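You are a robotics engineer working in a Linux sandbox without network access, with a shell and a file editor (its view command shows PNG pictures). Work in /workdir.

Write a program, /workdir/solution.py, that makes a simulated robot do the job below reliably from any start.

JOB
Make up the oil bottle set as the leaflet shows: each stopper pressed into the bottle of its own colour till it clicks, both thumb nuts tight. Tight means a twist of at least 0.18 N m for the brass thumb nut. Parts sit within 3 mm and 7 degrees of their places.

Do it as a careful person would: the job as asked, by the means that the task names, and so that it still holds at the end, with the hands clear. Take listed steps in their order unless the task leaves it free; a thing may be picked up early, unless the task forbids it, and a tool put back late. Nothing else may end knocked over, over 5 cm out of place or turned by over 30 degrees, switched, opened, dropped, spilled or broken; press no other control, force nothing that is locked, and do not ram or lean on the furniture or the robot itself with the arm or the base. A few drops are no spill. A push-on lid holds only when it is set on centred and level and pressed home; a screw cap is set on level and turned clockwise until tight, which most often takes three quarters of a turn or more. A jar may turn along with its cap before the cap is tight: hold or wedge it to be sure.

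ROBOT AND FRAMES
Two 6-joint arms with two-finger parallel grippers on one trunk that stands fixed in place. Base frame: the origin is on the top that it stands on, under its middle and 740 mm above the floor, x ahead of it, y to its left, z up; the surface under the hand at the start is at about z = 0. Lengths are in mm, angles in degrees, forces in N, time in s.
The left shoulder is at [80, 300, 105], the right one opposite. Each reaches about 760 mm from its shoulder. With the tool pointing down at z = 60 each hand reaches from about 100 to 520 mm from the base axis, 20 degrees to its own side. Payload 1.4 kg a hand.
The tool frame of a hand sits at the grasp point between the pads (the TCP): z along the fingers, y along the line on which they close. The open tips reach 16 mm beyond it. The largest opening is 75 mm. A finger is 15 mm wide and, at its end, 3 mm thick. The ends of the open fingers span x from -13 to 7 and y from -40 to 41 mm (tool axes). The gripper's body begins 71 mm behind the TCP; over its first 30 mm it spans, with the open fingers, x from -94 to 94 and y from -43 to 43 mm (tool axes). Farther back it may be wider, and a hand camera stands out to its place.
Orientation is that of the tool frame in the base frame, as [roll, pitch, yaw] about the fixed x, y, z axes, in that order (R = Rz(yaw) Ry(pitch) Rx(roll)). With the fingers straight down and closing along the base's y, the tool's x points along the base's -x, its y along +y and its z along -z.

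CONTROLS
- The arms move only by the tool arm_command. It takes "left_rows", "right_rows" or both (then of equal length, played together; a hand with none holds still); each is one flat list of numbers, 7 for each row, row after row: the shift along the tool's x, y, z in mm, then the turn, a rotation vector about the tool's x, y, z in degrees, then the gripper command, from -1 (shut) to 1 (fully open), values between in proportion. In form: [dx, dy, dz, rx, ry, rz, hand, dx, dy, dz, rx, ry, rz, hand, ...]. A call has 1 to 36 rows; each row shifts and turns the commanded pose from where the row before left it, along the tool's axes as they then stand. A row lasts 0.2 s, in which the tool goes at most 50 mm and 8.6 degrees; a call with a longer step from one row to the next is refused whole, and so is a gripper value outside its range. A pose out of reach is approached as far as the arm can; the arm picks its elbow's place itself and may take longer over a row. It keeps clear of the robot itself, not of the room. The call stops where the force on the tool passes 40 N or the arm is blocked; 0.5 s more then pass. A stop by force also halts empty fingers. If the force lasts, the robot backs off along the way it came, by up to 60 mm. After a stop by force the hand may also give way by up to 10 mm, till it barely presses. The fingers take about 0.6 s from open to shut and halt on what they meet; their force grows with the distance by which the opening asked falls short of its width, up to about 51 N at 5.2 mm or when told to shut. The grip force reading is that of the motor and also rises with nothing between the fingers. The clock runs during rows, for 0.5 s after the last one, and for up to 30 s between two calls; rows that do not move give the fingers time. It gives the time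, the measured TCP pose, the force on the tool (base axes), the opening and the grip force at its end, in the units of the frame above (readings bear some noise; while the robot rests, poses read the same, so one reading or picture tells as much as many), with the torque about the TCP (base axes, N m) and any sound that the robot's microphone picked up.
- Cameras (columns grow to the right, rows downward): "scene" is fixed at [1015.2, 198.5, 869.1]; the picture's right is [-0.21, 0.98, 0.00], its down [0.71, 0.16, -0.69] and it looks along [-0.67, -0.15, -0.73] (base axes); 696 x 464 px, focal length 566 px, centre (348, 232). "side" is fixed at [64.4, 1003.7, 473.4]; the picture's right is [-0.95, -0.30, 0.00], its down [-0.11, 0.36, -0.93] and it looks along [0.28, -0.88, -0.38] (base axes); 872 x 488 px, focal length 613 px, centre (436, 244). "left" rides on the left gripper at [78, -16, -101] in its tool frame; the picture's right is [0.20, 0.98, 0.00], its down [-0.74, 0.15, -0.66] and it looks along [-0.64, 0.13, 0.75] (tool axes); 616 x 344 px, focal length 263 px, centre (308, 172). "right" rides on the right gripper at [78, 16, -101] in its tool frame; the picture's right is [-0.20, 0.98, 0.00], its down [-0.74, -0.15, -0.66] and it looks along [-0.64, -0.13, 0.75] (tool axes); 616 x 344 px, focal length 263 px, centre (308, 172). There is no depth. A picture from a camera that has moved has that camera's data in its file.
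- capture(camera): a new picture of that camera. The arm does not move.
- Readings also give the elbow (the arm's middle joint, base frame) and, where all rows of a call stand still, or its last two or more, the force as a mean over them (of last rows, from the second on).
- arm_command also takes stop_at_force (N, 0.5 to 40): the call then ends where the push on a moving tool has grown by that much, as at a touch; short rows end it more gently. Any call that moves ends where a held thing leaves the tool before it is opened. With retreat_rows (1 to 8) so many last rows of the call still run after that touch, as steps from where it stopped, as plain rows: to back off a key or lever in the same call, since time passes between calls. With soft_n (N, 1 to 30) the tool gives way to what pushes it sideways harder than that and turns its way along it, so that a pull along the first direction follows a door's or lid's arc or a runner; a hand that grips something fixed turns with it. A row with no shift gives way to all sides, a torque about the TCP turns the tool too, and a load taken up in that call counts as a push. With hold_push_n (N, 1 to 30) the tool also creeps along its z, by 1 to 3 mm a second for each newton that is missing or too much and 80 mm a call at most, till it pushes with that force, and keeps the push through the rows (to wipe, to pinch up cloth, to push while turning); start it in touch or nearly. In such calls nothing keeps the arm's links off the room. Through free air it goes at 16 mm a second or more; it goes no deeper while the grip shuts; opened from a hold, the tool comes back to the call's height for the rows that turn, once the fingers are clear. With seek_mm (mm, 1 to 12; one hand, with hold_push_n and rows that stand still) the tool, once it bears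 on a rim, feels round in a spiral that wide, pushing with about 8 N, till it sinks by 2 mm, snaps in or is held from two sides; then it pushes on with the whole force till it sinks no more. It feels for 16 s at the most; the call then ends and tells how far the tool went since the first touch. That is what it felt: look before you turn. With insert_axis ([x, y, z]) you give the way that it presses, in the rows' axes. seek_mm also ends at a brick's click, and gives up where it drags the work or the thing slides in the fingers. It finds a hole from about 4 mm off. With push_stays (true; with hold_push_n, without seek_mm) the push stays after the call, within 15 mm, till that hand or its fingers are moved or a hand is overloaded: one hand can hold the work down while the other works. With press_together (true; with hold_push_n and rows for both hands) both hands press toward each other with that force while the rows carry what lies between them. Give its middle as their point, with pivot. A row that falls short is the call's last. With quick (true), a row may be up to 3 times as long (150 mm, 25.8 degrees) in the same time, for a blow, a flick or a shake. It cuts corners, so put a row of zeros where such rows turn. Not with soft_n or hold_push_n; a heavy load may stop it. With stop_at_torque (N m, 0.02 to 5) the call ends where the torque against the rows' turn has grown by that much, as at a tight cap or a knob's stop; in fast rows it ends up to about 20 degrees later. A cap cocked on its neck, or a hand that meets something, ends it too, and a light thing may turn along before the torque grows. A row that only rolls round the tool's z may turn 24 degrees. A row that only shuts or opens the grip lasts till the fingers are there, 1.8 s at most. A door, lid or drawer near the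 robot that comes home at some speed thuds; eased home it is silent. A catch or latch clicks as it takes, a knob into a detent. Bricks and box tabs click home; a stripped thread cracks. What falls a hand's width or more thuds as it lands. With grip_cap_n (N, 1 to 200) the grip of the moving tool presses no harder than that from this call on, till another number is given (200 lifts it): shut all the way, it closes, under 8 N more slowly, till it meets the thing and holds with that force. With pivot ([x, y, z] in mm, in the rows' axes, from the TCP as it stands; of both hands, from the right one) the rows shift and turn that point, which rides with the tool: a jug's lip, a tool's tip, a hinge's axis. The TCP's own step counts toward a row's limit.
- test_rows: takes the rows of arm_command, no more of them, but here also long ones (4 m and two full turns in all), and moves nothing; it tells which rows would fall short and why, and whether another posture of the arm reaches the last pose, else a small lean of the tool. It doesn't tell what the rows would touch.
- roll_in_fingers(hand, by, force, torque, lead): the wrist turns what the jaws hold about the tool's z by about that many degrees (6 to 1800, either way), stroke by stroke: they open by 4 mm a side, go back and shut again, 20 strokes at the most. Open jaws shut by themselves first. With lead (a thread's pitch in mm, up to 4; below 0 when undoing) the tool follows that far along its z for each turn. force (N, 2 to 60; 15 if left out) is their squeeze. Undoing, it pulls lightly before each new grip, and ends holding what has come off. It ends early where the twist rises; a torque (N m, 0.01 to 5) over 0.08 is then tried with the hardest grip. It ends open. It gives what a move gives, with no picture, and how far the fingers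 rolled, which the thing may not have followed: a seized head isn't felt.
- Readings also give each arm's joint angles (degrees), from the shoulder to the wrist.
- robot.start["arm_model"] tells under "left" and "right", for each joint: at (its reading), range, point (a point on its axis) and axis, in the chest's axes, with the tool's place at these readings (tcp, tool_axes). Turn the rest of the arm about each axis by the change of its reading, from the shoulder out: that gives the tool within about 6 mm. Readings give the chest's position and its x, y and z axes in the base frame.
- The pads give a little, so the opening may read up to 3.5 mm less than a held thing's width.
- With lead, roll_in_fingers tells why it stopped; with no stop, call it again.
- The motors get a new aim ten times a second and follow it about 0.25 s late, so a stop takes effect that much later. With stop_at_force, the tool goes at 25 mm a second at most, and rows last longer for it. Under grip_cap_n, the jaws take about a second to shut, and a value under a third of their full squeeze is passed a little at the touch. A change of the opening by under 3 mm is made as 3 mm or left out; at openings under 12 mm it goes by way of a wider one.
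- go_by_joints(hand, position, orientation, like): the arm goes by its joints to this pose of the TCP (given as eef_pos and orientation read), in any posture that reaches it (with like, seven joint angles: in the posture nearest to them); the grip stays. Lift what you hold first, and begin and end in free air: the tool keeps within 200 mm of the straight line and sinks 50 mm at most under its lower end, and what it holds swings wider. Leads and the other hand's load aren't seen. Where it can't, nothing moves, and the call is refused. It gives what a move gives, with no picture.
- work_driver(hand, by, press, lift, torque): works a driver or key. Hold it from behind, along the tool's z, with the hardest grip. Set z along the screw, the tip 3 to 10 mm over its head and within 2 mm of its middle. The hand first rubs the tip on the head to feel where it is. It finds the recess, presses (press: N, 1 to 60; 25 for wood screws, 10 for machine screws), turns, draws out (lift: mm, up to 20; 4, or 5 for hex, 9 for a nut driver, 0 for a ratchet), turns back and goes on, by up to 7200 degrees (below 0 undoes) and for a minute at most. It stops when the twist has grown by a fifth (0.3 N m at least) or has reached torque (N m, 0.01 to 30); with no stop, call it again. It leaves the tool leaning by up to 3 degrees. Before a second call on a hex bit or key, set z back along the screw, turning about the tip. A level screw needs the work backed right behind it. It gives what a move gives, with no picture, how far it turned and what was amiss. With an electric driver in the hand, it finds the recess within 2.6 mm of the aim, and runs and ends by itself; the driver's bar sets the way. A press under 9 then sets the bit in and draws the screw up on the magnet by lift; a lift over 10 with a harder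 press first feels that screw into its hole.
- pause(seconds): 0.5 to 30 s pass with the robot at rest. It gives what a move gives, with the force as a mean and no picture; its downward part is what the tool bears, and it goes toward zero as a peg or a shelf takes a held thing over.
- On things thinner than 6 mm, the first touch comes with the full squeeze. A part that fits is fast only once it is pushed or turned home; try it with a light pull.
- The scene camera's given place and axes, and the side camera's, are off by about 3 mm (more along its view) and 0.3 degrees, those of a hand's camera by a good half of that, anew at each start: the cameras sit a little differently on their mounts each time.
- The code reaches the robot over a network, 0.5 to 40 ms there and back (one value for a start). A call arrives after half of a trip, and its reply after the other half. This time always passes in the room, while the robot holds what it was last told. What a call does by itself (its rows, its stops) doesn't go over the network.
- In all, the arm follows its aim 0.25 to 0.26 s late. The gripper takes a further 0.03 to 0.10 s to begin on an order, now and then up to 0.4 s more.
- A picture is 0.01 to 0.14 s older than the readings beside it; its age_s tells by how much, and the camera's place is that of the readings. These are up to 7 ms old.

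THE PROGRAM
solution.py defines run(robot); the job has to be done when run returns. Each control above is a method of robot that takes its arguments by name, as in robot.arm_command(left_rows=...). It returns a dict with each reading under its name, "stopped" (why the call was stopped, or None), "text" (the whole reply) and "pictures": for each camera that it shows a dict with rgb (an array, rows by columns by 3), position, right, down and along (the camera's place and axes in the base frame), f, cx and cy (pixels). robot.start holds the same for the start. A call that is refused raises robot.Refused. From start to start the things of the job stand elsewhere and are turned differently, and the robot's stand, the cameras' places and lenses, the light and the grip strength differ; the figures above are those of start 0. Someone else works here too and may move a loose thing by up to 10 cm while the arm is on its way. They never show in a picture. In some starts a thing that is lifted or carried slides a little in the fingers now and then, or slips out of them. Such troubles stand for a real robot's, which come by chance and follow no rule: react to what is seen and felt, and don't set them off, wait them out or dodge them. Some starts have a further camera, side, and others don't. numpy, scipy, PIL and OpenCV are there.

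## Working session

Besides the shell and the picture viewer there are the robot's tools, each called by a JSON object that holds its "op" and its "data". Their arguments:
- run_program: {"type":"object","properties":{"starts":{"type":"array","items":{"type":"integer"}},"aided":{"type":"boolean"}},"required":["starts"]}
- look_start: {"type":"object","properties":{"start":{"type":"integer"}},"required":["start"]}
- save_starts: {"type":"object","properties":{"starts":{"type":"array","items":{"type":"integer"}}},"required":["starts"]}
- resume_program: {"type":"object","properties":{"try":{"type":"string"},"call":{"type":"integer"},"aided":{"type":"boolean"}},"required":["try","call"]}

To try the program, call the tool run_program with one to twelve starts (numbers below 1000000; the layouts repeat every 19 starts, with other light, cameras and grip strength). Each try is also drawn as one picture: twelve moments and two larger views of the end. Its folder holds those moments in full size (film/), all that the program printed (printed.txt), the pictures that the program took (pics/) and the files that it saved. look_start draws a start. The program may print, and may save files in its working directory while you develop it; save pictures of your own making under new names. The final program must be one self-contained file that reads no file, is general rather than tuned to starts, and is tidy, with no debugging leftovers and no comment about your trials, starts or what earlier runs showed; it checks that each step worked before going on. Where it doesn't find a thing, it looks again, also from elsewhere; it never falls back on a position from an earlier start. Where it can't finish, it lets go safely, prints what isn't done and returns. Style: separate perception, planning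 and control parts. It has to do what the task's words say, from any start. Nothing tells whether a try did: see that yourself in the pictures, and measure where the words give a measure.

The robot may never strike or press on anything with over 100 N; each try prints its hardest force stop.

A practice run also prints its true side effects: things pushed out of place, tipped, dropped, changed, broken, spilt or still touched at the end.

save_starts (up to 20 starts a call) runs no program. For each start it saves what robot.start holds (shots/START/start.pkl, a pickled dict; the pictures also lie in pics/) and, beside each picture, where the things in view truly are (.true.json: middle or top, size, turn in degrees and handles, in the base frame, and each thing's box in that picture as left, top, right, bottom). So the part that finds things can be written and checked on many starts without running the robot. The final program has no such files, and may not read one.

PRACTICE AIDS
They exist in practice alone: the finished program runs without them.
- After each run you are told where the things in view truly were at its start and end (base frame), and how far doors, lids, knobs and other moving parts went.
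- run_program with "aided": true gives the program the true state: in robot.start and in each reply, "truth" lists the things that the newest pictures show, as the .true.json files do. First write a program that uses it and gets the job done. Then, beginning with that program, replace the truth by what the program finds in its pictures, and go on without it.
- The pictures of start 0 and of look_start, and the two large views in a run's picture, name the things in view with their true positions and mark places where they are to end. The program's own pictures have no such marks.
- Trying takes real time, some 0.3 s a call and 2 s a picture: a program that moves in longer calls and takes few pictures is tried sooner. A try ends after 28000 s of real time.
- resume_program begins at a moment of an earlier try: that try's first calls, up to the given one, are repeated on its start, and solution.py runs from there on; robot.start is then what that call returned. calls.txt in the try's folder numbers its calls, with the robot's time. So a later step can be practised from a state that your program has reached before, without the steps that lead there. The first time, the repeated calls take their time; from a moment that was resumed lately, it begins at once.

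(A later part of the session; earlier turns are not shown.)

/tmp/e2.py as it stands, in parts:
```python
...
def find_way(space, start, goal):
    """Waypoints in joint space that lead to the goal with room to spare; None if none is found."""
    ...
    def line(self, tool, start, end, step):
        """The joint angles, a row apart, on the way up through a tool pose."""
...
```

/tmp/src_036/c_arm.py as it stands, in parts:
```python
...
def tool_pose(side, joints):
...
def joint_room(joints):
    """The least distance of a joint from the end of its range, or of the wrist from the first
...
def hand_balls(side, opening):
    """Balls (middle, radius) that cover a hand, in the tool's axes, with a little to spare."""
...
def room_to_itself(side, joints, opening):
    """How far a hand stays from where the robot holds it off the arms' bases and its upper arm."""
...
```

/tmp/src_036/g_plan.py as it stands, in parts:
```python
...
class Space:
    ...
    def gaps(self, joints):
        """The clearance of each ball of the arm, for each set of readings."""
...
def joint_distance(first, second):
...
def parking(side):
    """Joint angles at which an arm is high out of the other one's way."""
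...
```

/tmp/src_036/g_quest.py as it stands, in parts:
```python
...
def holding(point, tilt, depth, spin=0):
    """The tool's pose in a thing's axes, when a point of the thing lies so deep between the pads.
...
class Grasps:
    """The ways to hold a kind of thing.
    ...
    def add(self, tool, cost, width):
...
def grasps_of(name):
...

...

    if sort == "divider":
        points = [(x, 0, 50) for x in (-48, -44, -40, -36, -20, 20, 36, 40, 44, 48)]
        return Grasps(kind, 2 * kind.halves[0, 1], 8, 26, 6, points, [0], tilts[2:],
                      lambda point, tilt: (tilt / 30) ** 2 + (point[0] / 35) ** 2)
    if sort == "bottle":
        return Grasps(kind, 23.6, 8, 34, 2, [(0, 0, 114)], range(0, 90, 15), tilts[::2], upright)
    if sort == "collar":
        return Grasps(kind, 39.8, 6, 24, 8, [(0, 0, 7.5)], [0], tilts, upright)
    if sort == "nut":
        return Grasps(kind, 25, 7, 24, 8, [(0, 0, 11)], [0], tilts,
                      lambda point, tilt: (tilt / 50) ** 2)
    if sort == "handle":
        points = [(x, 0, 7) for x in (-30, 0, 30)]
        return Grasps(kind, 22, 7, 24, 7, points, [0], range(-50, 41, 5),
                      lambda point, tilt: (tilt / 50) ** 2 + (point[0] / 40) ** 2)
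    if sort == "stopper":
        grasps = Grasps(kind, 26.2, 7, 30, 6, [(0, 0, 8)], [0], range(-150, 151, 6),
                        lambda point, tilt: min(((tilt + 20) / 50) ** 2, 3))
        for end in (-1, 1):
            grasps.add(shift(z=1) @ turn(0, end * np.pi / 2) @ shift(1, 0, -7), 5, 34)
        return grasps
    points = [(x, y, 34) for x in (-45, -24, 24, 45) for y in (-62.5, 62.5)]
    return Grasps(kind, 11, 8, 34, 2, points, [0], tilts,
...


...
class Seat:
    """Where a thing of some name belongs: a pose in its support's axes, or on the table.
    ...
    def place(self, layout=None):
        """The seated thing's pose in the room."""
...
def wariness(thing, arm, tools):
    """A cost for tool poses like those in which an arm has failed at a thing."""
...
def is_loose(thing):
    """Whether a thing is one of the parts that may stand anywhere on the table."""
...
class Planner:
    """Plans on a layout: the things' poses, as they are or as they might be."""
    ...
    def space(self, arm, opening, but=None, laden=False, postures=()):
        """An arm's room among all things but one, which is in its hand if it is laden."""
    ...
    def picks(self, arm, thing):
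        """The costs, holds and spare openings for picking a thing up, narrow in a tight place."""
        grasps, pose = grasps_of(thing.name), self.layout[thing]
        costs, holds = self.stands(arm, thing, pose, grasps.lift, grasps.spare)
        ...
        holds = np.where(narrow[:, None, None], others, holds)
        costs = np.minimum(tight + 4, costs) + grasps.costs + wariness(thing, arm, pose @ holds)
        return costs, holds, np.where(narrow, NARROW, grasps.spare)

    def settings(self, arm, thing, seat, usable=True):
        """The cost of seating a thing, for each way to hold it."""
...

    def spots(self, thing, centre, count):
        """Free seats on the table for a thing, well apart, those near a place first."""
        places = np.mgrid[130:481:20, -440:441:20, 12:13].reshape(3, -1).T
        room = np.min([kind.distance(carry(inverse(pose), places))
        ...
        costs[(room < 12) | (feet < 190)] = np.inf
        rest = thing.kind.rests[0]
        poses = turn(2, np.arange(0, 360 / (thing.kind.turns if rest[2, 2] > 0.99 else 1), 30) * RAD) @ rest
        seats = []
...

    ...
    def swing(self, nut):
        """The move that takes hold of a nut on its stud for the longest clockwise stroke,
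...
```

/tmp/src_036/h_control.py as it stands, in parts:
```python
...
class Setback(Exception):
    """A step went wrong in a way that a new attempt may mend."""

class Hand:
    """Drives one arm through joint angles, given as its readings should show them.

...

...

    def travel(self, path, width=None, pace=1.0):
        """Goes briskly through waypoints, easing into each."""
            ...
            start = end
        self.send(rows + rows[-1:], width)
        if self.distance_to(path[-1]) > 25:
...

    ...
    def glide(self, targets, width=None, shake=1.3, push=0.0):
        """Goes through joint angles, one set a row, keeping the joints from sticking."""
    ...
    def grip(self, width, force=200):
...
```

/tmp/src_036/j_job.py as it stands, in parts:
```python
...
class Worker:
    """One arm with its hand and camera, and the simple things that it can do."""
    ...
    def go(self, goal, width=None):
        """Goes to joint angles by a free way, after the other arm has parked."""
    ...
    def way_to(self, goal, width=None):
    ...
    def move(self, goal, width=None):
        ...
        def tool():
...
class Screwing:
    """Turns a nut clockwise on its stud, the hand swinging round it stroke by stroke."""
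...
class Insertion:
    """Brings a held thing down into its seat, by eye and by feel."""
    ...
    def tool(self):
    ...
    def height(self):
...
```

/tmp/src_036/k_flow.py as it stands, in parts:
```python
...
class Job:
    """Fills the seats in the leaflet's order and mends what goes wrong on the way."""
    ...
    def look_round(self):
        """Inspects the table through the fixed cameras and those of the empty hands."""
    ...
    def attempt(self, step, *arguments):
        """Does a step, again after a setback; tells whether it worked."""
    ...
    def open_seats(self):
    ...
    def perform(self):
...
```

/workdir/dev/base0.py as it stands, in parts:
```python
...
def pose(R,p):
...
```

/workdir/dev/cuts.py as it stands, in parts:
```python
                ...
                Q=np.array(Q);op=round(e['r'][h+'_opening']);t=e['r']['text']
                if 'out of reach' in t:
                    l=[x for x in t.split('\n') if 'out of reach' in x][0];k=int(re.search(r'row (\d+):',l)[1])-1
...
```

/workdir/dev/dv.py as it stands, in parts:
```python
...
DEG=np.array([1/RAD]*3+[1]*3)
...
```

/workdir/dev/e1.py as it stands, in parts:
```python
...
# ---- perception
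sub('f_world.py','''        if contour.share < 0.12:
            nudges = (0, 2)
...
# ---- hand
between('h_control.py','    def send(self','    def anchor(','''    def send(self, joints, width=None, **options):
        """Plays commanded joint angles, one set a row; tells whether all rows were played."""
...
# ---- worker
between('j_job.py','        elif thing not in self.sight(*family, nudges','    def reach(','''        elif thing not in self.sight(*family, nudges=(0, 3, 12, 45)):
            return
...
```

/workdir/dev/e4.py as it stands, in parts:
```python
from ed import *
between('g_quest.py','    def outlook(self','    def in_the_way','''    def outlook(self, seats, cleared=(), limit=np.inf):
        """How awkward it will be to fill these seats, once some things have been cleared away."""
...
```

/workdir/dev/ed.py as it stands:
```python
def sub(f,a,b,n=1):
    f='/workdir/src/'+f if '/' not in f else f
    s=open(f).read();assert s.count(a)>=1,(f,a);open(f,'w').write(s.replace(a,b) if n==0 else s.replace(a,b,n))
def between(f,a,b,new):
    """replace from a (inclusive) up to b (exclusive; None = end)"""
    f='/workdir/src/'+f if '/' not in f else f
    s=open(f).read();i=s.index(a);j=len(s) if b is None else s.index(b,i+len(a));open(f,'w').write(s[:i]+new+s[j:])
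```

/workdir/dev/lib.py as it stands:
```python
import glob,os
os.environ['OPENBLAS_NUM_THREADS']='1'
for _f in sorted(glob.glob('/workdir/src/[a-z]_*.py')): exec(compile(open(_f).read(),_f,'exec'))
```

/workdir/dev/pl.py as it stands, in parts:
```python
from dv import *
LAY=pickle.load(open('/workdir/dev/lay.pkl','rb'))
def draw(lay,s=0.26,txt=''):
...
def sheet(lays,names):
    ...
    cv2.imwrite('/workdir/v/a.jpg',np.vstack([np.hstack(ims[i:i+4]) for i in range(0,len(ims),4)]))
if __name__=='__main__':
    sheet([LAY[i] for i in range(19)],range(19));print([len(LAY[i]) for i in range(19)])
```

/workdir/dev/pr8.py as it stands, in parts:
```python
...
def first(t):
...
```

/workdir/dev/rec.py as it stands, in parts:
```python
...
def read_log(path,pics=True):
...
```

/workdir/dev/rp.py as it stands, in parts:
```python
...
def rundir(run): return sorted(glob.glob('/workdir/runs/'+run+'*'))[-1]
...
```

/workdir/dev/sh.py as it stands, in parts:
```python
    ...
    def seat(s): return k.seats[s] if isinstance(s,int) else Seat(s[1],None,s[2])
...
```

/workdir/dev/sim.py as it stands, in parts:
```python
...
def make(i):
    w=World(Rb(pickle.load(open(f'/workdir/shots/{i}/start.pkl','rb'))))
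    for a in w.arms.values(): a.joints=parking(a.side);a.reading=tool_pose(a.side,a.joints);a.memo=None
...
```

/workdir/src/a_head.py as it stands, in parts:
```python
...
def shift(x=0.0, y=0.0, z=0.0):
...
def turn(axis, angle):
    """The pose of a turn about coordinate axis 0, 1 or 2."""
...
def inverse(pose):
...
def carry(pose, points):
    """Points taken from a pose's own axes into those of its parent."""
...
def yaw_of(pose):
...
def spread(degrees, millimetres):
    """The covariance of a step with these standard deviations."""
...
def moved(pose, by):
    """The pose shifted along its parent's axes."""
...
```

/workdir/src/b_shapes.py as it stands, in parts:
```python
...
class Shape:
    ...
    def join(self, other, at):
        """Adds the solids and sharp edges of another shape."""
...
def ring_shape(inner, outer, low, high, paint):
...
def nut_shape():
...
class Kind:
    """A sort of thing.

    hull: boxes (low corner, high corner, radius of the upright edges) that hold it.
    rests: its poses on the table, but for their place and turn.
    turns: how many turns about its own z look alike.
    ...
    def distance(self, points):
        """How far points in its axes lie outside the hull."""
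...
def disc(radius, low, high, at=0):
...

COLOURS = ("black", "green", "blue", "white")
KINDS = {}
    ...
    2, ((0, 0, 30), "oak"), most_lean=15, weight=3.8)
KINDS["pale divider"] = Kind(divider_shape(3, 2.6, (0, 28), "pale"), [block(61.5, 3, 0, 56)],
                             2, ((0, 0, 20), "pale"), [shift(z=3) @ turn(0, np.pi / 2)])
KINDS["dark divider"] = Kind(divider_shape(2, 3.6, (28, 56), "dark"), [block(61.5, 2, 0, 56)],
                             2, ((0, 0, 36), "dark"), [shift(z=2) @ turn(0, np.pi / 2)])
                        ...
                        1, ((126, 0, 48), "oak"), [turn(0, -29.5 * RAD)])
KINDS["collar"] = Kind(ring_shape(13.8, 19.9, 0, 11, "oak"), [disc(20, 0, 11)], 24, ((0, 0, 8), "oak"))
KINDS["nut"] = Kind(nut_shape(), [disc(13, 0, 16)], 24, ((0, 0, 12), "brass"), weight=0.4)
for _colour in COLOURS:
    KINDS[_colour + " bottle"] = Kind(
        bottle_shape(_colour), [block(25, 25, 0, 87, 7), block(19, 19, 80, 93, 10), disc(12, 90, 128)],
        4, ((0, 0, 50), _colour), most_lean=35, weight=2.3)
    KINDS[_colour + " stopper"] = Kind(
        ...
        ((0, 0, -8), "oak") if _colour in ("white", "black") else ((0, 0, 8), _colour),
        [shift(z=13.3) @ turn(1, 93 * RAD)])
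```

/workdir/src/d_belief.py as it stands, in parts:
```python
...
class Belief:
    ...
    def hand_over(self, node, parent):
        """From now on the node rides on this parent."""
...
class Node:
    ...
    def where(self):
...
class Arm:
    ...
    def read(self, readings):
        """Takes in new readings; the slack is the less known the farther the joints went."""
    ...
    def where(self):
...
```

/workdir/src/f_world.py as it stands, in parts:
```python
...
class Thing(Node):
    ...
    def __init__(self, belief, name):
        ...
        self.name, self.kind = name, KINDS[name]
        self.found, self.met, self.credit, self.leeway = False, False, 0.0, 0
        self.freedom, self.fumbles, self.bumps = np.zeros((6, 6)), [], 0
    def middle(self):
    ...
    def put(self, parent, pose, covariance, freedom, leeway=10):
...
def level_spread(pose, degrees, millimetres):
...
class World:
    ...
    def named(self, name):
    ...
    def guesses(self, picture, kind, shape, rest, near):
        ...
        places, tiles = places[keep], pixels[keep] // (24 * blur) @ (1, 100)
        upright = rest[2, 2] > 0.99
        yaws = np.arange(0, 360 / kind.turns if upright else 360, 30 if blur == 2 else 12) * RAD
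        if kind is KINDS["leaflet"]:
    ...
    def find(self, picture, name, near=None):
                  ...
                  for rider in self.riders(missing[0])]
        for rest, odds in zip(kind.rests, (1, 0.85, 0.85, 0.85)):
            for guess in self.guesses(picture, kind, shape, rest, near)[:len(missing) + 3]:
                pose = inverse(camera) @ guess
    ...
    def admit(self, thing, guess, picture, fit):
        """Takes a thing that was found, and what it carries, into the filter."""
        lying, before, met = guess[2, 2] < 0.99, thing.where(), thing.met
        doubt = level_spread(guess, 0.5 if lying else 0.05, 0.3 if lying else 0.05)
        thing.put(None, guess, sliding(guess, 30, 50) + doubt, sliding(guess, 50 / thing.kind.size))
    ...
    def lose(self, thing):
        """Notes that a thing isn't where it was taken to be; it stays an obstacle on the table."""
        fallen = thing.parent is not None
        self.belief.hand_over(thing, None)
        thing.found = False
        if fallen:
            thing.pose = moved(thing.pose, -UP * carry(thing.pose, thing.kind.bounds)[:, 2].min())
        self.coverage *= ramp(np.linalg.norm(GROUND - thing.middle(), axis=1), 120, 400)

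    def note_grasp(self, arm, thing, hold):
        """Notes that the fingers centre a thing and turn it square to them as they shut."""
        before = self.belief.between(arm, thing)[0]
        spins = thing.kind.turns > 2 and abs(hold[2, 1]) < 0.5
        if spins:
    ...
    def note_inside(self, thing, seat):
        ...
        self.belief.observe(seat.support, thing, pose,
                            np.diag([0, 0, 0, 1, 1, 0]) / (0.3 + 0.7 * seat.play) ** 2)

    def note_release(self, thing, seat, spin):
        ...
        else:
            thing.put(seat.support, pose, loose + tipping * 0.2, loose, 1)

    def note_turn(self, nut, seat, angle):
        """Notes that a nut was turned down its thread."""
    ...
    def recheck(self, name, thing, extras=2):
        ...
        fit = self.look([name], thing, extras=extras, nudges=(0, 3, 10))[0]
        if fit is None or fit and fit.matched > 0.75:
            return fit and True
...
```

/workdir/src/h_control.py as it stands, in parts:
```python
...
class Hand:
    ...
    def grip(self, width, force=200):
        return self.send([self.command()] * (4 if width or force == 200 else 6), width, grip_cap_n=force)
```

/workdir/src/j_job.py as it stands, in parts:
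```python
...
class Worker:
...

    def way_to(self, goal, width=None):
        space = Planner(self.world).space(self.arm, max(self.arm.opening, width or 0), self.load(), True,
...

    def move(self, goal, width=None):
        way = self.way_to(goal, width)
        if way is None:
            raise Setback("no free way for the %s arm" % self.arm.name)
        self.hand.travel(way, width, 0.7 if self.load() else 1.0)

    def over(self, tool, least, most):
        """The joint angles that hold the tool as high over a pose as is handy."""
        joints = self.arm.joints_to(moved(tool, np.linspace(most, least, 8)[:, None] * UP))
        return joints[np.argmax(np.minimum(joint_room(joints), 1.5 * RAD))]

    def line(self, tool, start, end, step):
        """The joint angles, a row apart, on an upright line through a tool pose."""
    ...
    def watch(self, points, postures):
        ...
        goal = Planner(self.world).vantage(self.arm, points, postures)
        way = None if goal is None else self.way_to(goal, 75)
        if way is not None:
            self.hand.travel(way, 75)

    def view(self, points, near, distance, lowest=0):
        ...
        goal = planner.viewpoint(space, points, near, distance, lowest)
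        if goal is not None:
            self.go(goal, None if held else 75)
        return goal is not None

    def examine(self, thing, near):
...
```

```bash
cd /workdir; python /tmp/e2.py && cat > dev/mock.py <<'E'
"""mock.py "[(layout,seed),...]" : the whole flow on a kinematic mock with perfect perception"""
from dv import *
import types,os
LAY=pickle.load(open('/workdir/dev/lay.pkl','rb'))
LOG=[];lib.DEG=DEG
def say(*a):
    if a: LOG.append(' '.join('['+' '.join('%.0f'%v for v in x)+']' if isinstance(x,np.ndarray) else str(x) for x in a))
lib.say=say;lib.print=lambda *a:None
def gap(n,T,lay):
    b=KINDS[n].balls;p=carry(T,b[:,:3])
    return min([(KINDS[m].distance(carry(inverse(U),p))-b[:,3]/1.1).min() for m,U in lay]+[999])
def okplace(n,T,others):
    c=carry(T,KINDS[n].middle)[:2];r=np.linalg.norm(c-np.array([(60,300),(60,-300),(0,0)]),axis=1)
    big=90*(n=='caddy')
    return r[:2].min()>80+big and r[2]>95+big and r[:2].min()<575 and 40+big<c[0]<590 and abs(c[1])<670 and gap(n,T,others)>(12 if 'stopper' in n or n=='nut' else 18)
def layout(i,seed):
    lay=list(LAY[i]);rnd=np.random.default_rng([i,seed])
    if seed:
        d=shift(rnd.uniform(-15,15),rnd.uniform(-50,50));lay=[(n,d@T) for n,T in lay]
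    for n in {n for n in KINDS if n.split()[-1] in('bottle','stopper')}|{'collar','nut'}:
        while sum(m==n for m,_ in lay)<{'collar':4,'nut':2}.get(n,1):
            T=shift(rnd.uniform(100,500),rnd.uniform(-400,400))@KINDS[n].rests[0]
            if okplace(n,T,lay): lay.append((n,T))
    if seed:
        for k,(n,T) in enumerate(lay):
            if n.split()[-1] in('bottle','collar','nut','stopper','caddy'):
                for _ in range(60):
                    U=moved(T,(*rnd.uniform(-100,100,2),0));U[:3,:3]=turn(2,rnd.uniform(0,6.3))[:3,:3]@U[:3,:3]
                    if okplace(n,U,lay[:k]+lay[k+1:]): lay[k]=(n,U);break
    return lay
class Rb:
    class Refused(Exception): pass
    def __init__(s,st): s.start=st
FIT=types.SimpleNamespace(matched=.9);M={}
def send(h,joints,width=None,**o):
    joints=np.array(joints);a=h.arm;w=h.world
    if not np.isfinite(joints).all(): raise Setback('out of reach')
    h.width=float(np.clip(h.width if width is None else width,0,75));k=M['job'].crew[a];M['rows']+=len(joints)+3
    load=k.load();a.opening=h.width if h.width else (k.width or 0)
    J=np.vstack([a.joints,joints]);J=np.vstack([np.linspace(p,q,int(joint_distance(p,q)/(2.5*RAD))+2)[1:] for p,q in zip(J[:-1],J[1:])])
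    if len(J)>3 and 'grip_cap_n' not in o:
        work=load or (M.get('at') if k.low else None)
        sp=Planner(w).space(a,a.opening,work,bool(load) and not k.low and J[0] is not None and M.get('travel',False),[w.partner(a).joints])
        g=sp.gaps(J[::2]);own=room_to_itself(a.side,J,round(a.opening)).min()
        if g[:,:-1].min()<-4 or own<-5: say('!!TOUCH',a.name,'%.0f own %.0f'%(g[:,:-1].min(),own),'ball',g[:,:-1].min(0).argmin(),'low',k.low,tool_pose(a.side,J[::2][g[:,:-1].min(1).argmin()])[:3,3])
    a.joints=joints[-1];a.reading=tool_pose(a.side,a.joints);a.memo=None;h.aim=a.reading.copy();return True
Hand.send=send;Hand.led=lambda h,j,push=0:j+0*np.multiply.outer(push,np.zeros(6));lib.STICKING=lib.STICKING*0
_tr=Hand.travel
def travel(h,*a,**k):
    M['travel']=True
    try: _tr(h,*a,**k)
    finally: M['travel']=False
Hand.travel=travel
_ap=Worker.approach
def approach(k,move): M['at']=move.thing;return _ap(k,move)
Worker.approach=approach
def look(w,names,*focus,**k): w.pictures_taken+=len(names);w.pictures=[None];return [FIT]*len(focus)
World.look=look;World.recheck=lambda w,n,t,e=2:bool(look(w,[n],t))
def inspect(j,name):
    j.world.pictures_taken+=1
    for t in j.world.things:
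        if not t.found and t in M['hidden']: t.put(None,M['hidden'].pop(t),spread(1,1),spread(1,1))
Job.inspect=inspect;Job.survey=lambda j:j.look_round();Worker.press=lambda k:True
def tighten(s): s.grip(200);s.hand.glide(s.joints(0,s.span/2));return None
Screwing.tighten=tighten
World.note_inside=World.note_bump=World.note_touch=lambda *a:None
def lower(s,end,step):
    s.hand.glide(s.worker.line(s.tool(),s.height(),max(end,-0.5),step))
Insertion.lower=lower
def make(i,seed):
    job=Job(Rb(pickle.load(open(f'/workdir/shots/{i}/start.pkl','rb'))));w=job.world;M.update(job=job,rows=0,hidden={});LOG.clear()
    for a in w.arms.values(): a.joints=parking(a.side);a.reading=tool_pose(a.side,a.joints);a.errors*=0;a.memo=None;job.crew[a].hand.aim=a.reading.copy()
    for n,T in layout(i,seed): [t for t in w.named(n) if not t.found][0].put(None,T,spread(1,1),spread(1,1))
    for n,c in (('pale divider','rack'),('dark divider','rack'),('handle','rest')):
        if w[n].found and w[c].found: w.belief.hand_over(w[n],w[c])
    job.unfold=lambda:None
    return job
def one(a):
    t0=time.process_time();job=make(*a[:2])
    if len(a)>2: exec(open('/workdir/dev/mishap.py').read(),globals());mishap(job,*a[2:])
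    try: job.perform();job.attempt(job.leave)
    except Exception:
        import traceback;say('SETBACK CRASH',traceback.format_exc()[-600:])
    os.makedirs('/tmp/mock',exist_ok=True);open('/tmp/mock/%s.txt'%'_'.join(map(str,a)),'w').write('\n'.join(l for l in LOG if not l.startswith('  ') and not l.startswith('gripped')))
    C=collections.Counter(l[8:58] if l.startswith('SETB') else l.split()[0] for l in LOG if l.startswith(('SETB','!!','winding')))
    moves=[l.split() for l in LOG if l.startswith('== ') and 'fasten' not in l]
    return '%s %s %.0fs %dmin moves %d worst %.0f %s'%(a,'ok' if not job.open_seats() else 'FAIL '+job.open_seats()[0].name,time.process_time()-t0,M['rows']/300,len(moves),max([float(m[m.index('to')-1]) for m in moves],default=0),dict(C) or '')
if __name__=='__main__':
    import multiprocessing as mp
    with mp.Pool(2,maxtasksperchild=1) as p:
        for r in p.imap(one,eval(sys.argv[1])): print(r,flush=True)
E
time python dev/mock.py "[(10,0),(12,0)]"; cat /tmp/mock/10_0.txt | cut -c1-150 | head -70
```

```text
(10, 0) ok 105s 31min moves 19 worst 21 
(12, 0) ok 100s 30min moves 21 worst 15 
== pale divider left 10.1 to caddy [0 0 9] hold [0 -5 0 -38 0 56]
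== dark divider left 2.3 to caddy [0 0 9] hold [0 -10 0 34 0 56]
== black bottle right 0.8 to caddy [30 30 9] hold [4 -9 45 -1 -1 116]
== green bottle right 4.7 to caddy [-30 30 9] hold [5 -40 14 -2 -1 115]
== blue bottle right 1.2 to caddy [30 -30 9] hold [3 20 -15 -0 0 116]
== white bottle right 1.9 to caddy [-30 -30 9] hold [-31 -18 -117 1 2 115]
== collar right 5.8 to black bottle [0 0 92] hold [-4 -4 -90 0 2 15]
== collar right 7.1 to green bottle [0 0 92] hold [1 -10 15 -2 -1 15]
== collar right 5.8 to blue bottle [0 0 92] hold [7 9 -75 0 -0 16]
== collar right 10.8 to white bottle [0 0 92] hold [1 10 -15 0 -0 16]
== black stopper left 8.2 to black bottle [0 0 128] hold [-82 0 160 -4 0 12]
== green stopper left 7.7 to green bottle [0 0 128] hold [0 -78 0 -6 0 8]
== blue stopper left 20.7 to None [370 -40 13] hold [-0 -96 -0 -6 0 6]
== blue stopper left 7.1 to blue bottle [0 0 128] hold [0 -72 0 -6 0 9]
== white stopper right 9.2 to white bottle [0 0 128] hold [9 -66 13 -6 -2 10]
== handle left 0.9 to caddy [0 0 184] hold [0 -25 0 -4 0 13]
== nut left 3.2 to caddy [-82 0 203] hold [0 -25 0 -4 0 18]
== fasten nut left 9.6 110.0
== nut left 15.9 to None [370 20 0] hold [27 21 -102 -1 -3 18]
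== nut left 3.8 to caddy [82 0 203] hold [41 -17 130 4 -4 17]
== fasten nut right 9.7 110.0
real	1m47.223s
user	3m21.167s
sys	0m4.619s
```

```bash
cd /workdir; nohup python dev/mock.py "[(i,0) for i in (13,14,15,16,17,18,6,7,3,4)]+[(i,1) for i in range(19)]" > /tmp/mock1.txt 2>&1 &
sleep 570; cat /tmp/mock1.txt
```

```text
(13, 0) ok 80s 29min moves 18 worst 14 
(14, 0) ok 89s 29min moves 18 worst 22 
(15, 0) ok 84s 30min moves 19 worst 27 
(16, 0) ok 101s 31min moves 19 worst 16 
(17, 0) ok 87s 30min moves 20 worst 13 {'!!TOUCH': 1}
(18, 0) ok 89s 28min moves 18 worst 12 
(6, 0) ok 93s 31min moves 20 worst 21 
(7, 0) ok 62s 28min moves 17 worst 18 
(3, 0) ok 84s 29min moves 18 worst 11 
(4, 0) ok 95s 30min moves 19 worst 14 
(0, 1) ok 82s 29min moves 19 worst 12 {'winding': 1, '!!TOUCH': 1}
(1, 1) ok 85s 30min moves 19 worst 10 
```

```bash
cd /workdir; grep -l -E "isn't in the fingers|thud|crash" runs/*/say.txt; grep -h -E -B4 -A3 "isn't in the fingers|thud|crash" runs/03[3-6]*/say.txt | cut -c1-210 | head -90; cat /tmp/mock1.txt | tail -n +13; grep -h -B1 -A1 TOUCH /tmp/mock/*.txt | cut -c1-140
```

```text
runs/025_start11/say.txt
runs/026_start11/say.txt
runs/028_start11/say.txt
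runs/030_start11/say.txt
runs/034_start19/say.txt
runs/035_start21/say.txt
1544 #924 p380    miss [0.2 0.0 0.1 0.6 1.4 -2.1] F [0.1 -0.9 0.4]
1544 #924 p380   gate 6.2 height -2.1
1546 #926 p381    miss [0.7 -0.2 0.1 0.7 0.9 -1.7] F [-0.3 -0.8 0.7]
1546 #926 p381   down -1.7
1549 #928 p381 heard: thud, thud
1550 #929 p381 heard: thud, thud
1551 #930 p382 released nut False [0.0 0.0 0.0 0.0 0.0 0.0]
1554 #935 p386 SETBACK the nut isn't in its place
1568 #945 p392 search ['nut']
--
687 #351 p166    miss [-0.0 0.1 -0.2 -0.1 0.6 3.7] F [-0.3 -0.7 0.0]
687 #351 p166   down -2.3
705 #362 p170 == collar right 8.2 to green bottle [0.0 0.0 91.5] hold [-5.2 -9.1 -59.8 -1.2 2.1 15.2]
714 #373 p174 gripped collar opening 38.8
722 #376 p175 heard: thud stopped in row 25 (right hand): the held thing left the tool; the commanded pose is now the measured one
722 #377 p175 SETBACK the right arm was stopped in row 25 (right hand): the held thing left the tool; the commanded pose is now the measured one
745 #390 p182 == collar left 7.8 to green bottle [0.0 0.0 91.5] hold [-16.3 21.3 73.7 0.6 2.4 15.2]
758 #404 p187 gripped collar opening 38.8
winding 9 3
!!TOUCH left -5 own 112 ball 131 low False [527 -99 84]
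== pale divider left 8.2 to caddy [0 0 9] hold [0 0 180 37 -0 56]
--
== caddy right 1.3 to None [270 -80 -0] hold [0 -15 0 23 62 36]
!!TOUCH right -12 own 95 ball 123 low False [268 -13 90]
== pale divider right 9.3 to caddy [0 0 9] hold [0 0 180 37 -0 56]
```

```bash
cd /workdir; grep -h -E "thud|crash|SETBACK|fingers|^\S+ \S+ \S+ ==" runs/035_start21/say.txt | cut -c1-170 | head -50; for r in 025 026 028 030; do echo $r; grep -h -E "thud|crash" runs/${r}_start11/say.txt | cut -c1-170|head -5; done; cat dev/rec.py dev/rp.py | head -70
```

```text
124 #12 p5 == caddy left 0.7 to None [210.0 -0.0 0.0] hold [0.0 0.0 0.0 -25.0 62.5 36.0]
158 #32 p13 == pale divider left 10.0 to caddy [0.0 0.0 9.0] hold [0.0 -5.0 0.0 -37.5 0.0 55.9]
223 #72 p33 == dark divider left 1.6 to caddy [0.0 0.0 9.0] hold [0.0 0.0 180.0 -35.0 0.0 56.0]
303 #117 p55 == black bottle right 2.1 to caddy [29.5 30.0 9.0] hold [-5.2 -19.5 -29.7 -1.4 0.8 115.5]
388 #160 p75 == green bottle right 4.4 to caddy [-29.5 30.0 9.0] hold [-11.8 -28.4 -43.9 -1.3 1.3 115.2]
454 #201 p95 == blue bottle right 2.8 to caddy [29.5 -30.0 9.0] hold [31.3 18.1 -116.8 -0.1 -0.1 116.2]
542 #248 p117 == white bottle right 2.0 to caddy [-29.5 -30.0 9.0] hold [-7.9 -29.3 -29.3 -1.6 0.9 115.2]
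558 #261 p121 SETBACK the right arm was stopped in row 8 (right hand): the held thing left the tool; the commanded pose is now the measured one
576 #273 p128 == white bottle right 7.4 to caddy [-29.5 -30.0 9.0] hold [-20.9 -36.2 -57.5 -1.0 1.8 114.9]
644 #317 p149 == collar left 6.4 to black bottle [0.0 0.0 91.5] hold [-5.2 9.1 59.8 0.2 0.4 15.6]
705 #362 p170 == collar right 8.2 to green bottle [0.0 0.0 91.5] hold [-5.2 -9.1 -59.8 -1.2 2.1 15.2]
722 #376 p175 heard: thud stopped in row 25 (right hand): the held thing left the tool; the commanded pose is now the measured one
722 #377 p175 SETBACK the right arm was stopped in row 25 (right hand): the held thing left the tool; the commanded pose is now the measured one
745 #390 p182 == collar left 7.8 to green bottle [0.0 0.0 91.5] hold [-16.3 21.3 73.7 0.6 2.4 15.2]
798 #432 p202 == collar right 6.5 to blue bottle [0.0 0.0 91.5] hold [2.6 -9.8 29.9 -2.1 -1.2 15.2]
849 #469 p220 == collar right 11.2 to white bottle [0.0 0.0 91.5] hold [46.7 -19.3 128.3 4.2 -4.2 13.0]
899 #510 p239 == black stopper left 9.1 to black bottle [0.0 0.0 128.0] hold [-81.7 0.0 160.4 -4.3 0.0 12.3]
957 #551 p257 == green stopper left 7.0 to green bottle [0.0 0.0 128.0] hold [0.0 -66.0 0.0 -5.9 0.0 9.5]
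1031 #595 p276 == blue stopper left 8.2 to blue bottle [0.0 0.0 128.0] hold [-81.7 0.0 160.4 -4.3 0.0 12.3]
1213 #693 p319 SETBACK the blue stopper doesn't go in
1259 #716 p328 == blue stopper left 9.5 to blue bottle [0.0 0.0 128.0] hold [-81.7 0.0 160.4 -4.3 0.0 12.3]
1320 #756 p346 == white stopper left 9.3 to white bottle [0.0 0.0 128.0] hold [-81.7 0.0 160.4 -4.3 0.0 12.3]
1390 #799 p366 == handle left 0.9 to caddy [0.0 0.0 184.2] hold [39.0 -0.0 175.7 3.9 -0.0 12.9]
1437 #835 p384 == nut left 3.1 to caddy [-82.0 0.0 203.0] hold [-19.6 -19.6 -88.4 0.0 4.3 17.8]
1448 #846 p387 SETBACK the left arm was stopped in row 6 (left hand): the held thing left the tool; the commanded pose is now the measured one
1467 #859 p394 == nut left 3.4 to caddy [-82.0 0.0 203.0] hold [9.8 -23.7 44.3 -3.0 -3.0 17.8]
1519 #900 p416 == fasten nut left 9.6 110.0
1912 #1074 p444 == nut right 5.3 to caddy [82.0 0.0 203.0] hold [22.9 -29.8 72.5 -1.4 -5.2 17.0]
1959 #1109 p461 == fasten nut right 9.6 115.0
025
026
028
119 #79 p38 heard: thud
030
1795 #980 p372 heard: thud
import pickle,time,numpy as np,cv2
class Recorder:
    """Wraps the robot and logs every call (dev only)."""
    def __init__(s,robot):
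        s._r=robot;s.start=robot.start;s.Refused=robot.Refused;s.n=0;s.f=open('log.pk','wb');s.note=None;s.truth=robot.start.get('truth');s._w('start',{},robot.start)
    def _w(s,name,kw,r):
        r={k:v for k,v in r.items()}
        if r.get('truth'): s.truth=r['truth']
        r['pictures']={k:{**p,'rgb':cv2.imencode('.png',np.asarray(p['rgb']),[cv2.IMWRITE_PNG_COMPRESSION,1])[1]} for k,p in (r.get('pictures') or {}).items()}
        pickle.dump(dict(n=s.n,name=name,kw=kw,r=r,note=s.note() if s.note else None),s.f);s.f.flush()
    def __getattr__(s,name):
        def call(**kw):
            r=getattr(s._r,name)(**kw);s.n+=1;s._w(name,kw,r);return r
        return call
def read_log(path,pics=True):
    out=[]
    with open(path+'/log.pk','rb') as f:
        while True:
            try: e=pickle.load(f)
            except (EOFError,pickle.UnpicklingError): break
            if pics:
                for p in e['r']['pictures'].values(): p['rgb']=cv2.imdecode(p['rgb'],1)
            out.append(e)
    return out
from dbg import *
from rec import read_log
import glob,dbg
class Fake:
    class Refused(Exception): pass
    def __init__(s,L,n): s.L=L;s.i=n;s.start=L[0]['r'];s.n=n
    def __getattr__(s,name):
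        def call(**kw):
            s.i+=1;s.n+=1;e=s.L[s.i];assert e['name']==name,(e['name'],name,s.i);r=dict(e['r'])
            r['pictures']={k:{**p,'rgb':cv2.imdecode(p['rgb'],1)} for k,p in r['pictures'].items()};return r
        return call
def rundir(run): return sorted(glob.glob('/workdir/runs/'+run+'*'))[-1]
def restore(run,step):
    d=rundir(run);L=read_log(d,False);p=glob.glob(f'{d}/state_*_{step}.pkl')[0];n=int(os.path.basename(p).split('_')[1])
    i=[j for j,e in enumerate(L) if e['n']==n];F=Fake(L,i[-1] if i else 0);S['r']=F;k=load_state(p,F)
    os.makedirs('/tmp/rp',exist_ok=True);os.chdir('/tmp/rp');lib.say=lambda *a:print('#%d p%d'%(F.n,k.world.pictures_taken),*[fm(x) for x in a]);return k
def aims(run):
    L=read_log(rundir(run),False);W={h:Arm(Belief(),h,L[0]['r']) for h in SIDES};A={h:W[h].reading.copy() for h in SIDES};out=[]
    for e in L[1:]:
        if e['name']!='arm_command': continue
        for h in SIDES:
            if h+'_rows' in e['kw']:
                Q=[]
                for r in np.reshape(e['kw'][h+'_rows'],(-1,7)): A[h]=nudged(A[h],np.r_[r[3:6]*RAD,r[:3]]);Q.append(joints_for(SIDES[h],A[h]))
                W[h].read(e['r']);out.append((e['n'],h,np.array(Q),joints_for(SIDES[h],W[h].reading),W[h].force,W[h].torque,e['r']))
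                if e['r']['stopped']: A[h]=W[h].reading.copy()
    return out
```

```bash
cd /workdir; python - <<'E'
import sys; sys.path.insert(0,'/workdir/dev')
from rp import *
L=read_log(rundir('035_start21'),False)
for a,b,h in ((257,261,'right'),(372,376,'right'),(842,846,'left')):
    for e in L[a:b+1]:
        r=e['r'];print(e['n'],e['name'],len(e['kw'].get(h+'_rows',[]))//7,r.get('clock'),r.get(h+'_eef_pos'),r.get(h+'_opening'),r.get('heard'),(r.get('stopped') or '')[:20])
for n,key in ((258,'white oil'),(263,'white oil'),(266,'white oil'),(374,'collar'),(380,'collar'),(844,'nut'),(850,'nut')):
    for e in L[n:n+6]:
        T=[(t['centre'],t['yaw'],t['tilt']) for t in e['r'].get('truth') or [] if key in t['name']]
        if T: print(e['n'],key,T);break
E
cat /tmp/mock1.txt | tail -n +13
```

```text
257 arm_command 4 497.9 [518.7, -161.8, 113.3] 24.2 None 
258 arm_command 12 500.9 [517.9, -162.4, 164.5] 24.2 None 
259 capture 0 None None None None 
260 arm_command 36 503.5 [478.9, -104.1, 207.4] 0.0 None stopped in row 8 (ri
261 go_by_joints 0 504.2 [479.0, -104.3, 207.5] 0.0 None 
372 arm_command 7 695.0 [459.2, -471.1, 17.8] 52.0 None 
373 arm_command 4 696.5 [459.4, -471.4, 17.6] 38.8 None 
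374 arm_command 10 699.0 [458.2, -470.4, 51.2] 38.8 None 
375 capture 0 None None None None 
376 arm_command 36 705.4 [416.6, -71.8, 187.6] 0.0 thud stopped in row 25 (r
842 arm_command 9 1536.3 [232.8, 277.0, 21.8] 38.5 None 
843 capture 0 None None None None 
844 arm_command 4 1537.9 [232.5, 277.0, 21.8] 24.8 None 
845 arm_command 10 1539.3 [232.1, 278.2, 49.3] 0.0 None stopped in row 6 (le
846 go_by_joints 0 1540.1 [232.4, 278.1, 49.2] 0.0 None 
258 white oil [([519.0, -160.0, 116.0], 132.0, 0)]
263 white oil [([499.0, -130.0, 64.0], 134.0, 0)]
266 white oil [([499.0, -130.0, 64.0], 134.0, 0)]
374 collar [([255.0, -1.0, 106.0], -12.0, 0), ([458.0, -474.0, 39.0], -110.0, 1), ([324.0, -186.0, 6.0], 84.0, 0), ([81.0, -64.0, 6.0], -173.0, 0)]
380 collar [([255.0, -1.0, 106.0], -12.0, 0), ([452.0, -101.0, 6.0], -11.0, 0), ([324.0, -186.0, 6.0], 84.0, 0), ([81.0, -64.0, 6.0], -173.0, 0)]
844 nut [([231.0, 275.0, 8.0], 94.0, 0), ([190.0, 215.0, 8.0], -27.0, 0)]
850 nut [([231.0, 276.0, 8.0], 98.0, 0), ([190.0, 215.0, 8.0], -27.0, 0)]
(2, 1) ok 95s 30min moves 19 worst 22 
```

```bash
cd /workdir; python - <<'E'
import sys; sys.path.insert(0,'/workdir/dev')
from dv import *
b=hand_balls(1,20);print(LINK_COUNT,len(b),b[123-LINK_COUNT],b[131-LINK_COUNT] if len(b)>131-LINK_COUNT else None)
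E
head -8 /tmp/mock/17_0.txt /tmp/mock/0_1.txt| cut -c1-140; cat /tmp/mock1.txt | tail -n +13
```

```text
18 113 [-69.   -25.28 -57.    13.  ] None
==> /tmp/mock/17_0.txt <==
stand [270 -80 -0] 20.0
== green bottle right 9.1 to None [370 -260 0] hold [10 -6 120 1 -1 116]
== white stopper right 13.4 to None [330 80 13] hold [-0 -90 -0 -6 0 7]
== caddy right 1.3 to None [270 -80 -0] hold [0 -15 0 23 62 36]
!!TOUCH right -12 own 95 ball 123 low False [268 -13 90]
== pale divider right 9.3 to caddy [0 0 9] hold [0 0 180 37 -0 56]
== dark divider right 1.7 to caddy [0 0 9] hold [16 -0 179 -34 0 56]
== black bottle right 2.8 to caddy [30 30 9] hold [-16 27 59 0 0 116]

==> /tmp/mock/0_1.txt <==
stand [270 -20 -0] 170.0
== white stopper left 12.4 to None [310 160 13] hold [0 -84 0 -6 0 8]
== caddy left 7.4 to None [270 -20 -0] hold [69 -0 166 -22 62 35]
winding 9 3
!!TOUCH left -5 own 112 ball 131 low False [527 -99 84]
== pale divider left 8.2 to caddy [0 0 9] hold [0 0 180 37 -0 56]
== dark divider left 1.9 to caddy [0 0 9] hold [23 -0 178 -33 0 56]
== black bottle right 1.0 to caddy [30 30 9] hold [-8 29 29 0 0 116]
(2, 1) ok 95s 30min moves 19 worst 22 
(3, 1) ok 113s 30min moves 19 worst 24 {'winding': 1}
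```

```bash
cd /workdir; cat /tmp/mock1.txt | tail -n +13; cat > /tmp/e3.py <<'E'
import sys; sys.path.insert(0,'/workdir/dev')
from ed import *
# open the fingers only at the goal
between('j_job.py',"    def way_to(","    def up(",'''    def move(self, goal, width=None):
        """Goes to joint angles by a free way, and opens the fingers there."""
        space = Planner(self.world).space(self.arm, self.arm.opening, self.load(), True,
                                          [self.world.partner(self.arm).joints])
        way = find_way(space, self.hand.joints(), goal) if joint_room(goal) > -0.5 * RAD else None
        if way is None:
            raise NoWay("no free way for the %s arm" % self.arm.name)
        self.hand.travel(way, 0.7 if self.load() else 1.0)
        if width and width != self.hand.width:
            self.hand.grip(width)

''')
sub('j_job.py',"""        way = None if goal is None else self.way_to(goal, 75)
        if way is not None:
            self.hand.travel(way, 75)
""","""        if goal is not None:
            with contextlib.suppress(NoWay):
                self.move(goal, 75)
""")
sub('h_control.py','class Hand:','''class NoWay(Setback):
    """An arm has no free way to where it was to go."""


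class Hand:''')
sub('h_control.py',"def travel(self, path, width=None, pace=1.0):","def travel(self, path, pace=1.0):")
sub('h_control.py',"self.send(rows + rows[-1:], width)","self.send(rows + rows[-1:])")
# other rests
sub('b_shapes.py','''KINDS["collar"] = Kind(ring_shape(13.8, 19.9, 0, 11, "oak"), [disc(20, 0, 11)], 24, ((0, 0, 8), "oak"))
KINDS["nut"] = Kind(nut_shape(), [disc(13, 0, 16)], 24, ((0, 0, 12), "brass"), weight=0.4)
''','''KINDS["collar"] = Kind(ring_shape(13.8, 19.9, 0, 11, "oak"), [disc(20, 0, 11)], 24,
                       ((0, 0, 8), "oak"), [np.eye(4), lying(19.9)])
KINDS["nut"] = Kind(nut_shape(), [disc(13, 0, 16)], 24, ((0, 0, 12), "brass"),
                    [np.eye(4), lying(16, 180), lying(12.7)], weight=0.4)
''')
sub('b_shapes.py',"4, ((0, 0, 50), _colour), most_lean=35","4, ((0, 0, 50), _colour), [np.eye(4), lying(24.8)], most_lean=35")
sub('b_shapes.py',"[shift(z=13.3) @ turn(1, 93 * RAD)])","[lying(13.3, 93)])")
sub('b_shapes.py','COLOURS = (','''def lying(height, tilt=90):
    return shift(z=height) @ turn(1, tilt * RAD)


COLOURS = (''')
sub('b_shapes.py',"rests: its poses on the table, but for their place and turn.","rests: its poses on the table, but for their place and turn; the usual one first.")
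sub('f_world.py',"        self.found, self.met, self.credit, self.leeway = False, False, 0.0, 0","        self.found = self.met = self.fell = False\n        self.credit, self.leeway = 0.0, 0")
sub('f_world.py',"        for rest, odds in zip(kind.rests, (1, 0.85, 0.85, 0.85)):\n","""        upset = any(thing.fell or thing.met and not near for thing in missing)
        for rest, odds in zip(kind.rests if upset else kind.rests[:1], (1, 0.92, 0.92)):
""")
sub('f_world.py',"        upright = rest[2, 2] > 0.99\n","        upright = abs(rest[2, 2]) > 0.99\n")
sub('f_world.py',"lying, before, met = guess[2, 2] < 0.99,","tipped, before, met = abs(guess[2, 2]) < 0.99,")
sub('f_world.py',"level_spread(guess, 0.5 if lying else 0.05, 0.3 if lying else 0.05)","level_spread(guess, 0.5 if tipped else 0.05, 0.3 if tipped else 0.05)")
sub('f_world.py',"""        fallen = thing.parent is not None
        self.belief.hand_over(thing, None)
        thing.found = False
        if fallen:
            thing.pose = moved(thing.pose, -UP * carry(thing.pose, thing.kind.bounds)[:, 2].min())
""","""        thing.found, thing.fell = False, thing.fell or thing.parent is not None
        self.belief.hand_over(thing, None)
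        if thing.fell:
            thing.pose = moved(thing.pose, -UP * carry(thing.pose, thing.kind.bounds)[:, 2].min())
""")
sub('f_world.py',"        before = self.belief.between(arm, thing)[0]\n","        before, thing.fell = self.belief.between(arm, thing)[0], False\n")
sub('f_world.py',"if fit is None or fit and fit.matched > 0.75:","if fit is None or fit and fit.matched > 0.75 and not thing.fell:")
sub('f_world.py',"np.diag([0, 0, 0, 1, 1, 0]) / (0.3 + 0.7 * seat.play) ** 2)","level_spread(pose, 0, (1, 1, 0)) / (0.3 + 0.7 * seat.play) ** 2)")
sub('f_world.py',"""        else:
            thing.put(seat.support, pose, loose + tipping * 0.2, loose, 1)
""","""        elif seat.support.name == "rack":
            thing.put(seat.support, pose, spread(2, 2), spread(0.7, 0.7))
        else:
            thing.put(seat.support, pose, loose + tipping * 0.2, loose, 1)
""")
between('g_quest.py',"""    if sort == "divider":""","""    if sort == "handle":""",'''    if sort == "divider":
        points = [(x, 0, 50) for x in (-48, -44, -40, -36, -20, 20, 36, 40, 44, 48)]
        grasps = Grasps(kind, 2 * kind.halves[0, 1], 8, 26, 6, points, [0], tilts[2:],
                        lambda point, tilt: (tilt / 30) ** 2 + (point[0] / 35) ** 2)
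        for x, spin, tilt in itertools.product((-22, 22), (0, 180), (-50, -40, -30, 30, 40)):
            edgeways = holding((x, -28, 6 * abs(np.sin(tilt * RAD))), tilt, 13, spin)
            grasps.add(inverse(kind.rests[0]) @ edgeways, (tilt / 35) ** 2, 56)
        return grasps
    if sort == "bottle":
        grasps = Grasps(kind, 23.6, 8, 34, 2, [(0, 0, 114)], range(0, 90, 15), tilts[::2], upright)
        for tilt in (-65, -55, -45, -35, 35, 45):
            grasps.add(holding((0, 0, 60), tilt, 3), 8, 49.6)
        return grasps
    if sort == "collar":
        return Grasps(kind, 39.8, 6, 24, 8, [(0, 0, 7.5)], [0], tilts, upright)
    if sort == "nut":
        grasps = Grasps(kind, 25, 7, 24, 8, [(0, 0, 11)], [0], tilts,
                        lambda point, tilt: (tilt / 50) ** 2)
        for tilt in (-155, -145, -135, -125, 135, 150):
            grasps.add(holding((0, 0, 9), tilt, 8), 2, 25)
        return grasps
''')
sub('g_quest.py',"""wariness(thing, arm, pose @ holds)
        return costs, holds,""","""wariness(thing, arm, pose @ holds)
        if thing.name.endswith("bottle") and pose[2, 2] < 0.5:
            costs += 25 * (grasps.widths < 30)
        return costs, holds,""")
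sub('g_quest.py','''        """The costs, holds and spare openings for picking a thing up, narrow in a tight place."""''','''        """The costs, holds and spare openings for picking a thing up, narrow in a tight place.
        A lying bottle is best not taken by its neck, about which it would swing."""''')
sub('g_quest.py','''    def spots(self, thing, centre, count):
        """Free seats on the table for a thing, well apart, those near a place first."""
''','''    def slots(self, divider):
        """Seats for a divider in its slot of the rack: as it came, or standing on its end."""
        slot, on_end = shift(*dict(KINDS["rack"].carries)[divider.name]), shift(-28) @ lying(61.5)
        poses = [np.eye(4)] + [shift(x) @ turn(2, yaw) @ on_end for x in (-25, 25) for yaw in (0, np.pi)]
        return [Seat(divider.name, self.world["rack"], slot @ pose, [14], 0.6) for pose in poses]

    def spots(self, thing, centre, count):
        """Free seats on the table for a thing, well apart, those near a place first.  A thing that
        is upside down is to lie on its side there."""
        if thing.name.endswith("divider"):
            return self.slots(thing)
''')
sub('g_quest.py',"        rest = thing.kind.rests[0]\n","        rest = thing.kind.rests[-1 if self.layout[thing][2, 2] < -0.8 else 0]\n")
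E
sleep 420; cat /tmp/mock1.txt | tail -n +13
```

```text
(2, 1) ok 95s 30min moves 19 worst 22 
(3, 1) ok 113s 30min moves 19 worst 24 {'winding': 1}
(4, 1) ok 99s 31min moves 21 worst 23 
(5, 1) ok 92s 29min moves 19 worst 15 
(2, 1) ok 95s 30min moves 19 worst 22 
(3, 1) ok 113s 30min moves 19 worst 24 {'winding': 1}
(4, 1) ok 99s 31min moves 21 worst 23 
(5, 1) ok 92s 29min moves 19 worst 15 
(6, 1) ok 88s 31min moves 21 worst 23 
(7, 1) FAIL white stopper 82s 20min moves 17 worst 23 {'no way found to take the next part to its place': 7}
(8, 1) ok 78s 29min moves 18 worst 12 
(9, 1) ok 90s 30min moves 19 worst 25 
(10, 1) FAIL collar 81s 12min moves 9 worst 9 {'no way found to take the next part to its place': 7}
(11, 1) ok 93s 30min moves 20 worst 21 
(12, 1) FAIL black stopper 96s 15min moves 12 worst 10 {'winding': 2, 'no way found to take the next part to its place': 7}
(13, 1) ok 77s 28min moves 17 worst 10 
(14, 1) FAIL collar 77s 12min moves 9 worst 11 {'no way found to take the next part to its place': 7}
(15, 1) ok 97s 30min moves 18 worst 24 
```

```bash
cd /workdir; sleep 100; cat /tmp/mock1.txt | tail -n 3; python /tmp/e3.py; cat > dev/why.py <<'E'
from mock import *
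import pl
A=eval(sys.argv[1]);pl.sheet([layout(*a) for a in A],A)
for a in A:
    job=make(*a);w=job.world;Pn=Planner(w)
    for t in w.known():
        if is_loose(t):
            c=[Pn.picks(arm,t)[0].min() for arm in Pn.arms]
            if min(c)>15:
                alone=Planner(w,{t:t.where()});m=t.middle()
                print(a,t.name,m.round(),'yaw %.0f'%(yaw_of(t.where())/RAD),'r',np.hypot(m[0]-60,np.abs(m[1])-300).round(),np.round(c),'alone',np.round([alone.picks(arm,t)[0].min() for arm in Pn.arms]))
E
python dev/why.py "[(7,1),(10,1),(12,1),(14,1)]"
```

```text
(15, 1) ok 97s 30min moves 18 worst 24 
(16, 1) ok 104s 32min moves 22 worst 32 {'winding': 1}
(17, 1) ok 81s 31min moves 20 worst 28 
(7, 1) collar [ 472. -626.    6.] yaw -117 r 525.0 [inf inf] alone [inf  2.]
(7, 1) white stopper [  60. -199.   13.] yaw -113 r 101.0 [inf inf] alone [inf inf]
(10, 1) collar [ 104. -216.    6.] yaw 47 r 95.0 [inf inf] alone [inf inf]
(10, 1) collar [  50. -418.    6.] yaw -130 r 119.0 [inf inf] alone [inf inf]
(10, 1) nut [ 45. 389.   8.] yaw 3 r 90.0 [inf inf] alone [inf inf]
(10, 1) blue stopper [117. 223.  13.] yaw -5 r 96.0 [inf inf] alone [15. 15.]
(12, 1) black stopper [ 44. 385.  14.] yaw -111 r 87.0 [inf inf] alone [inf inf]
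(14, 1) collar [  42. -214.    6.] yaw -116 r 88.0 [inf inf] alone [inf inf]
```

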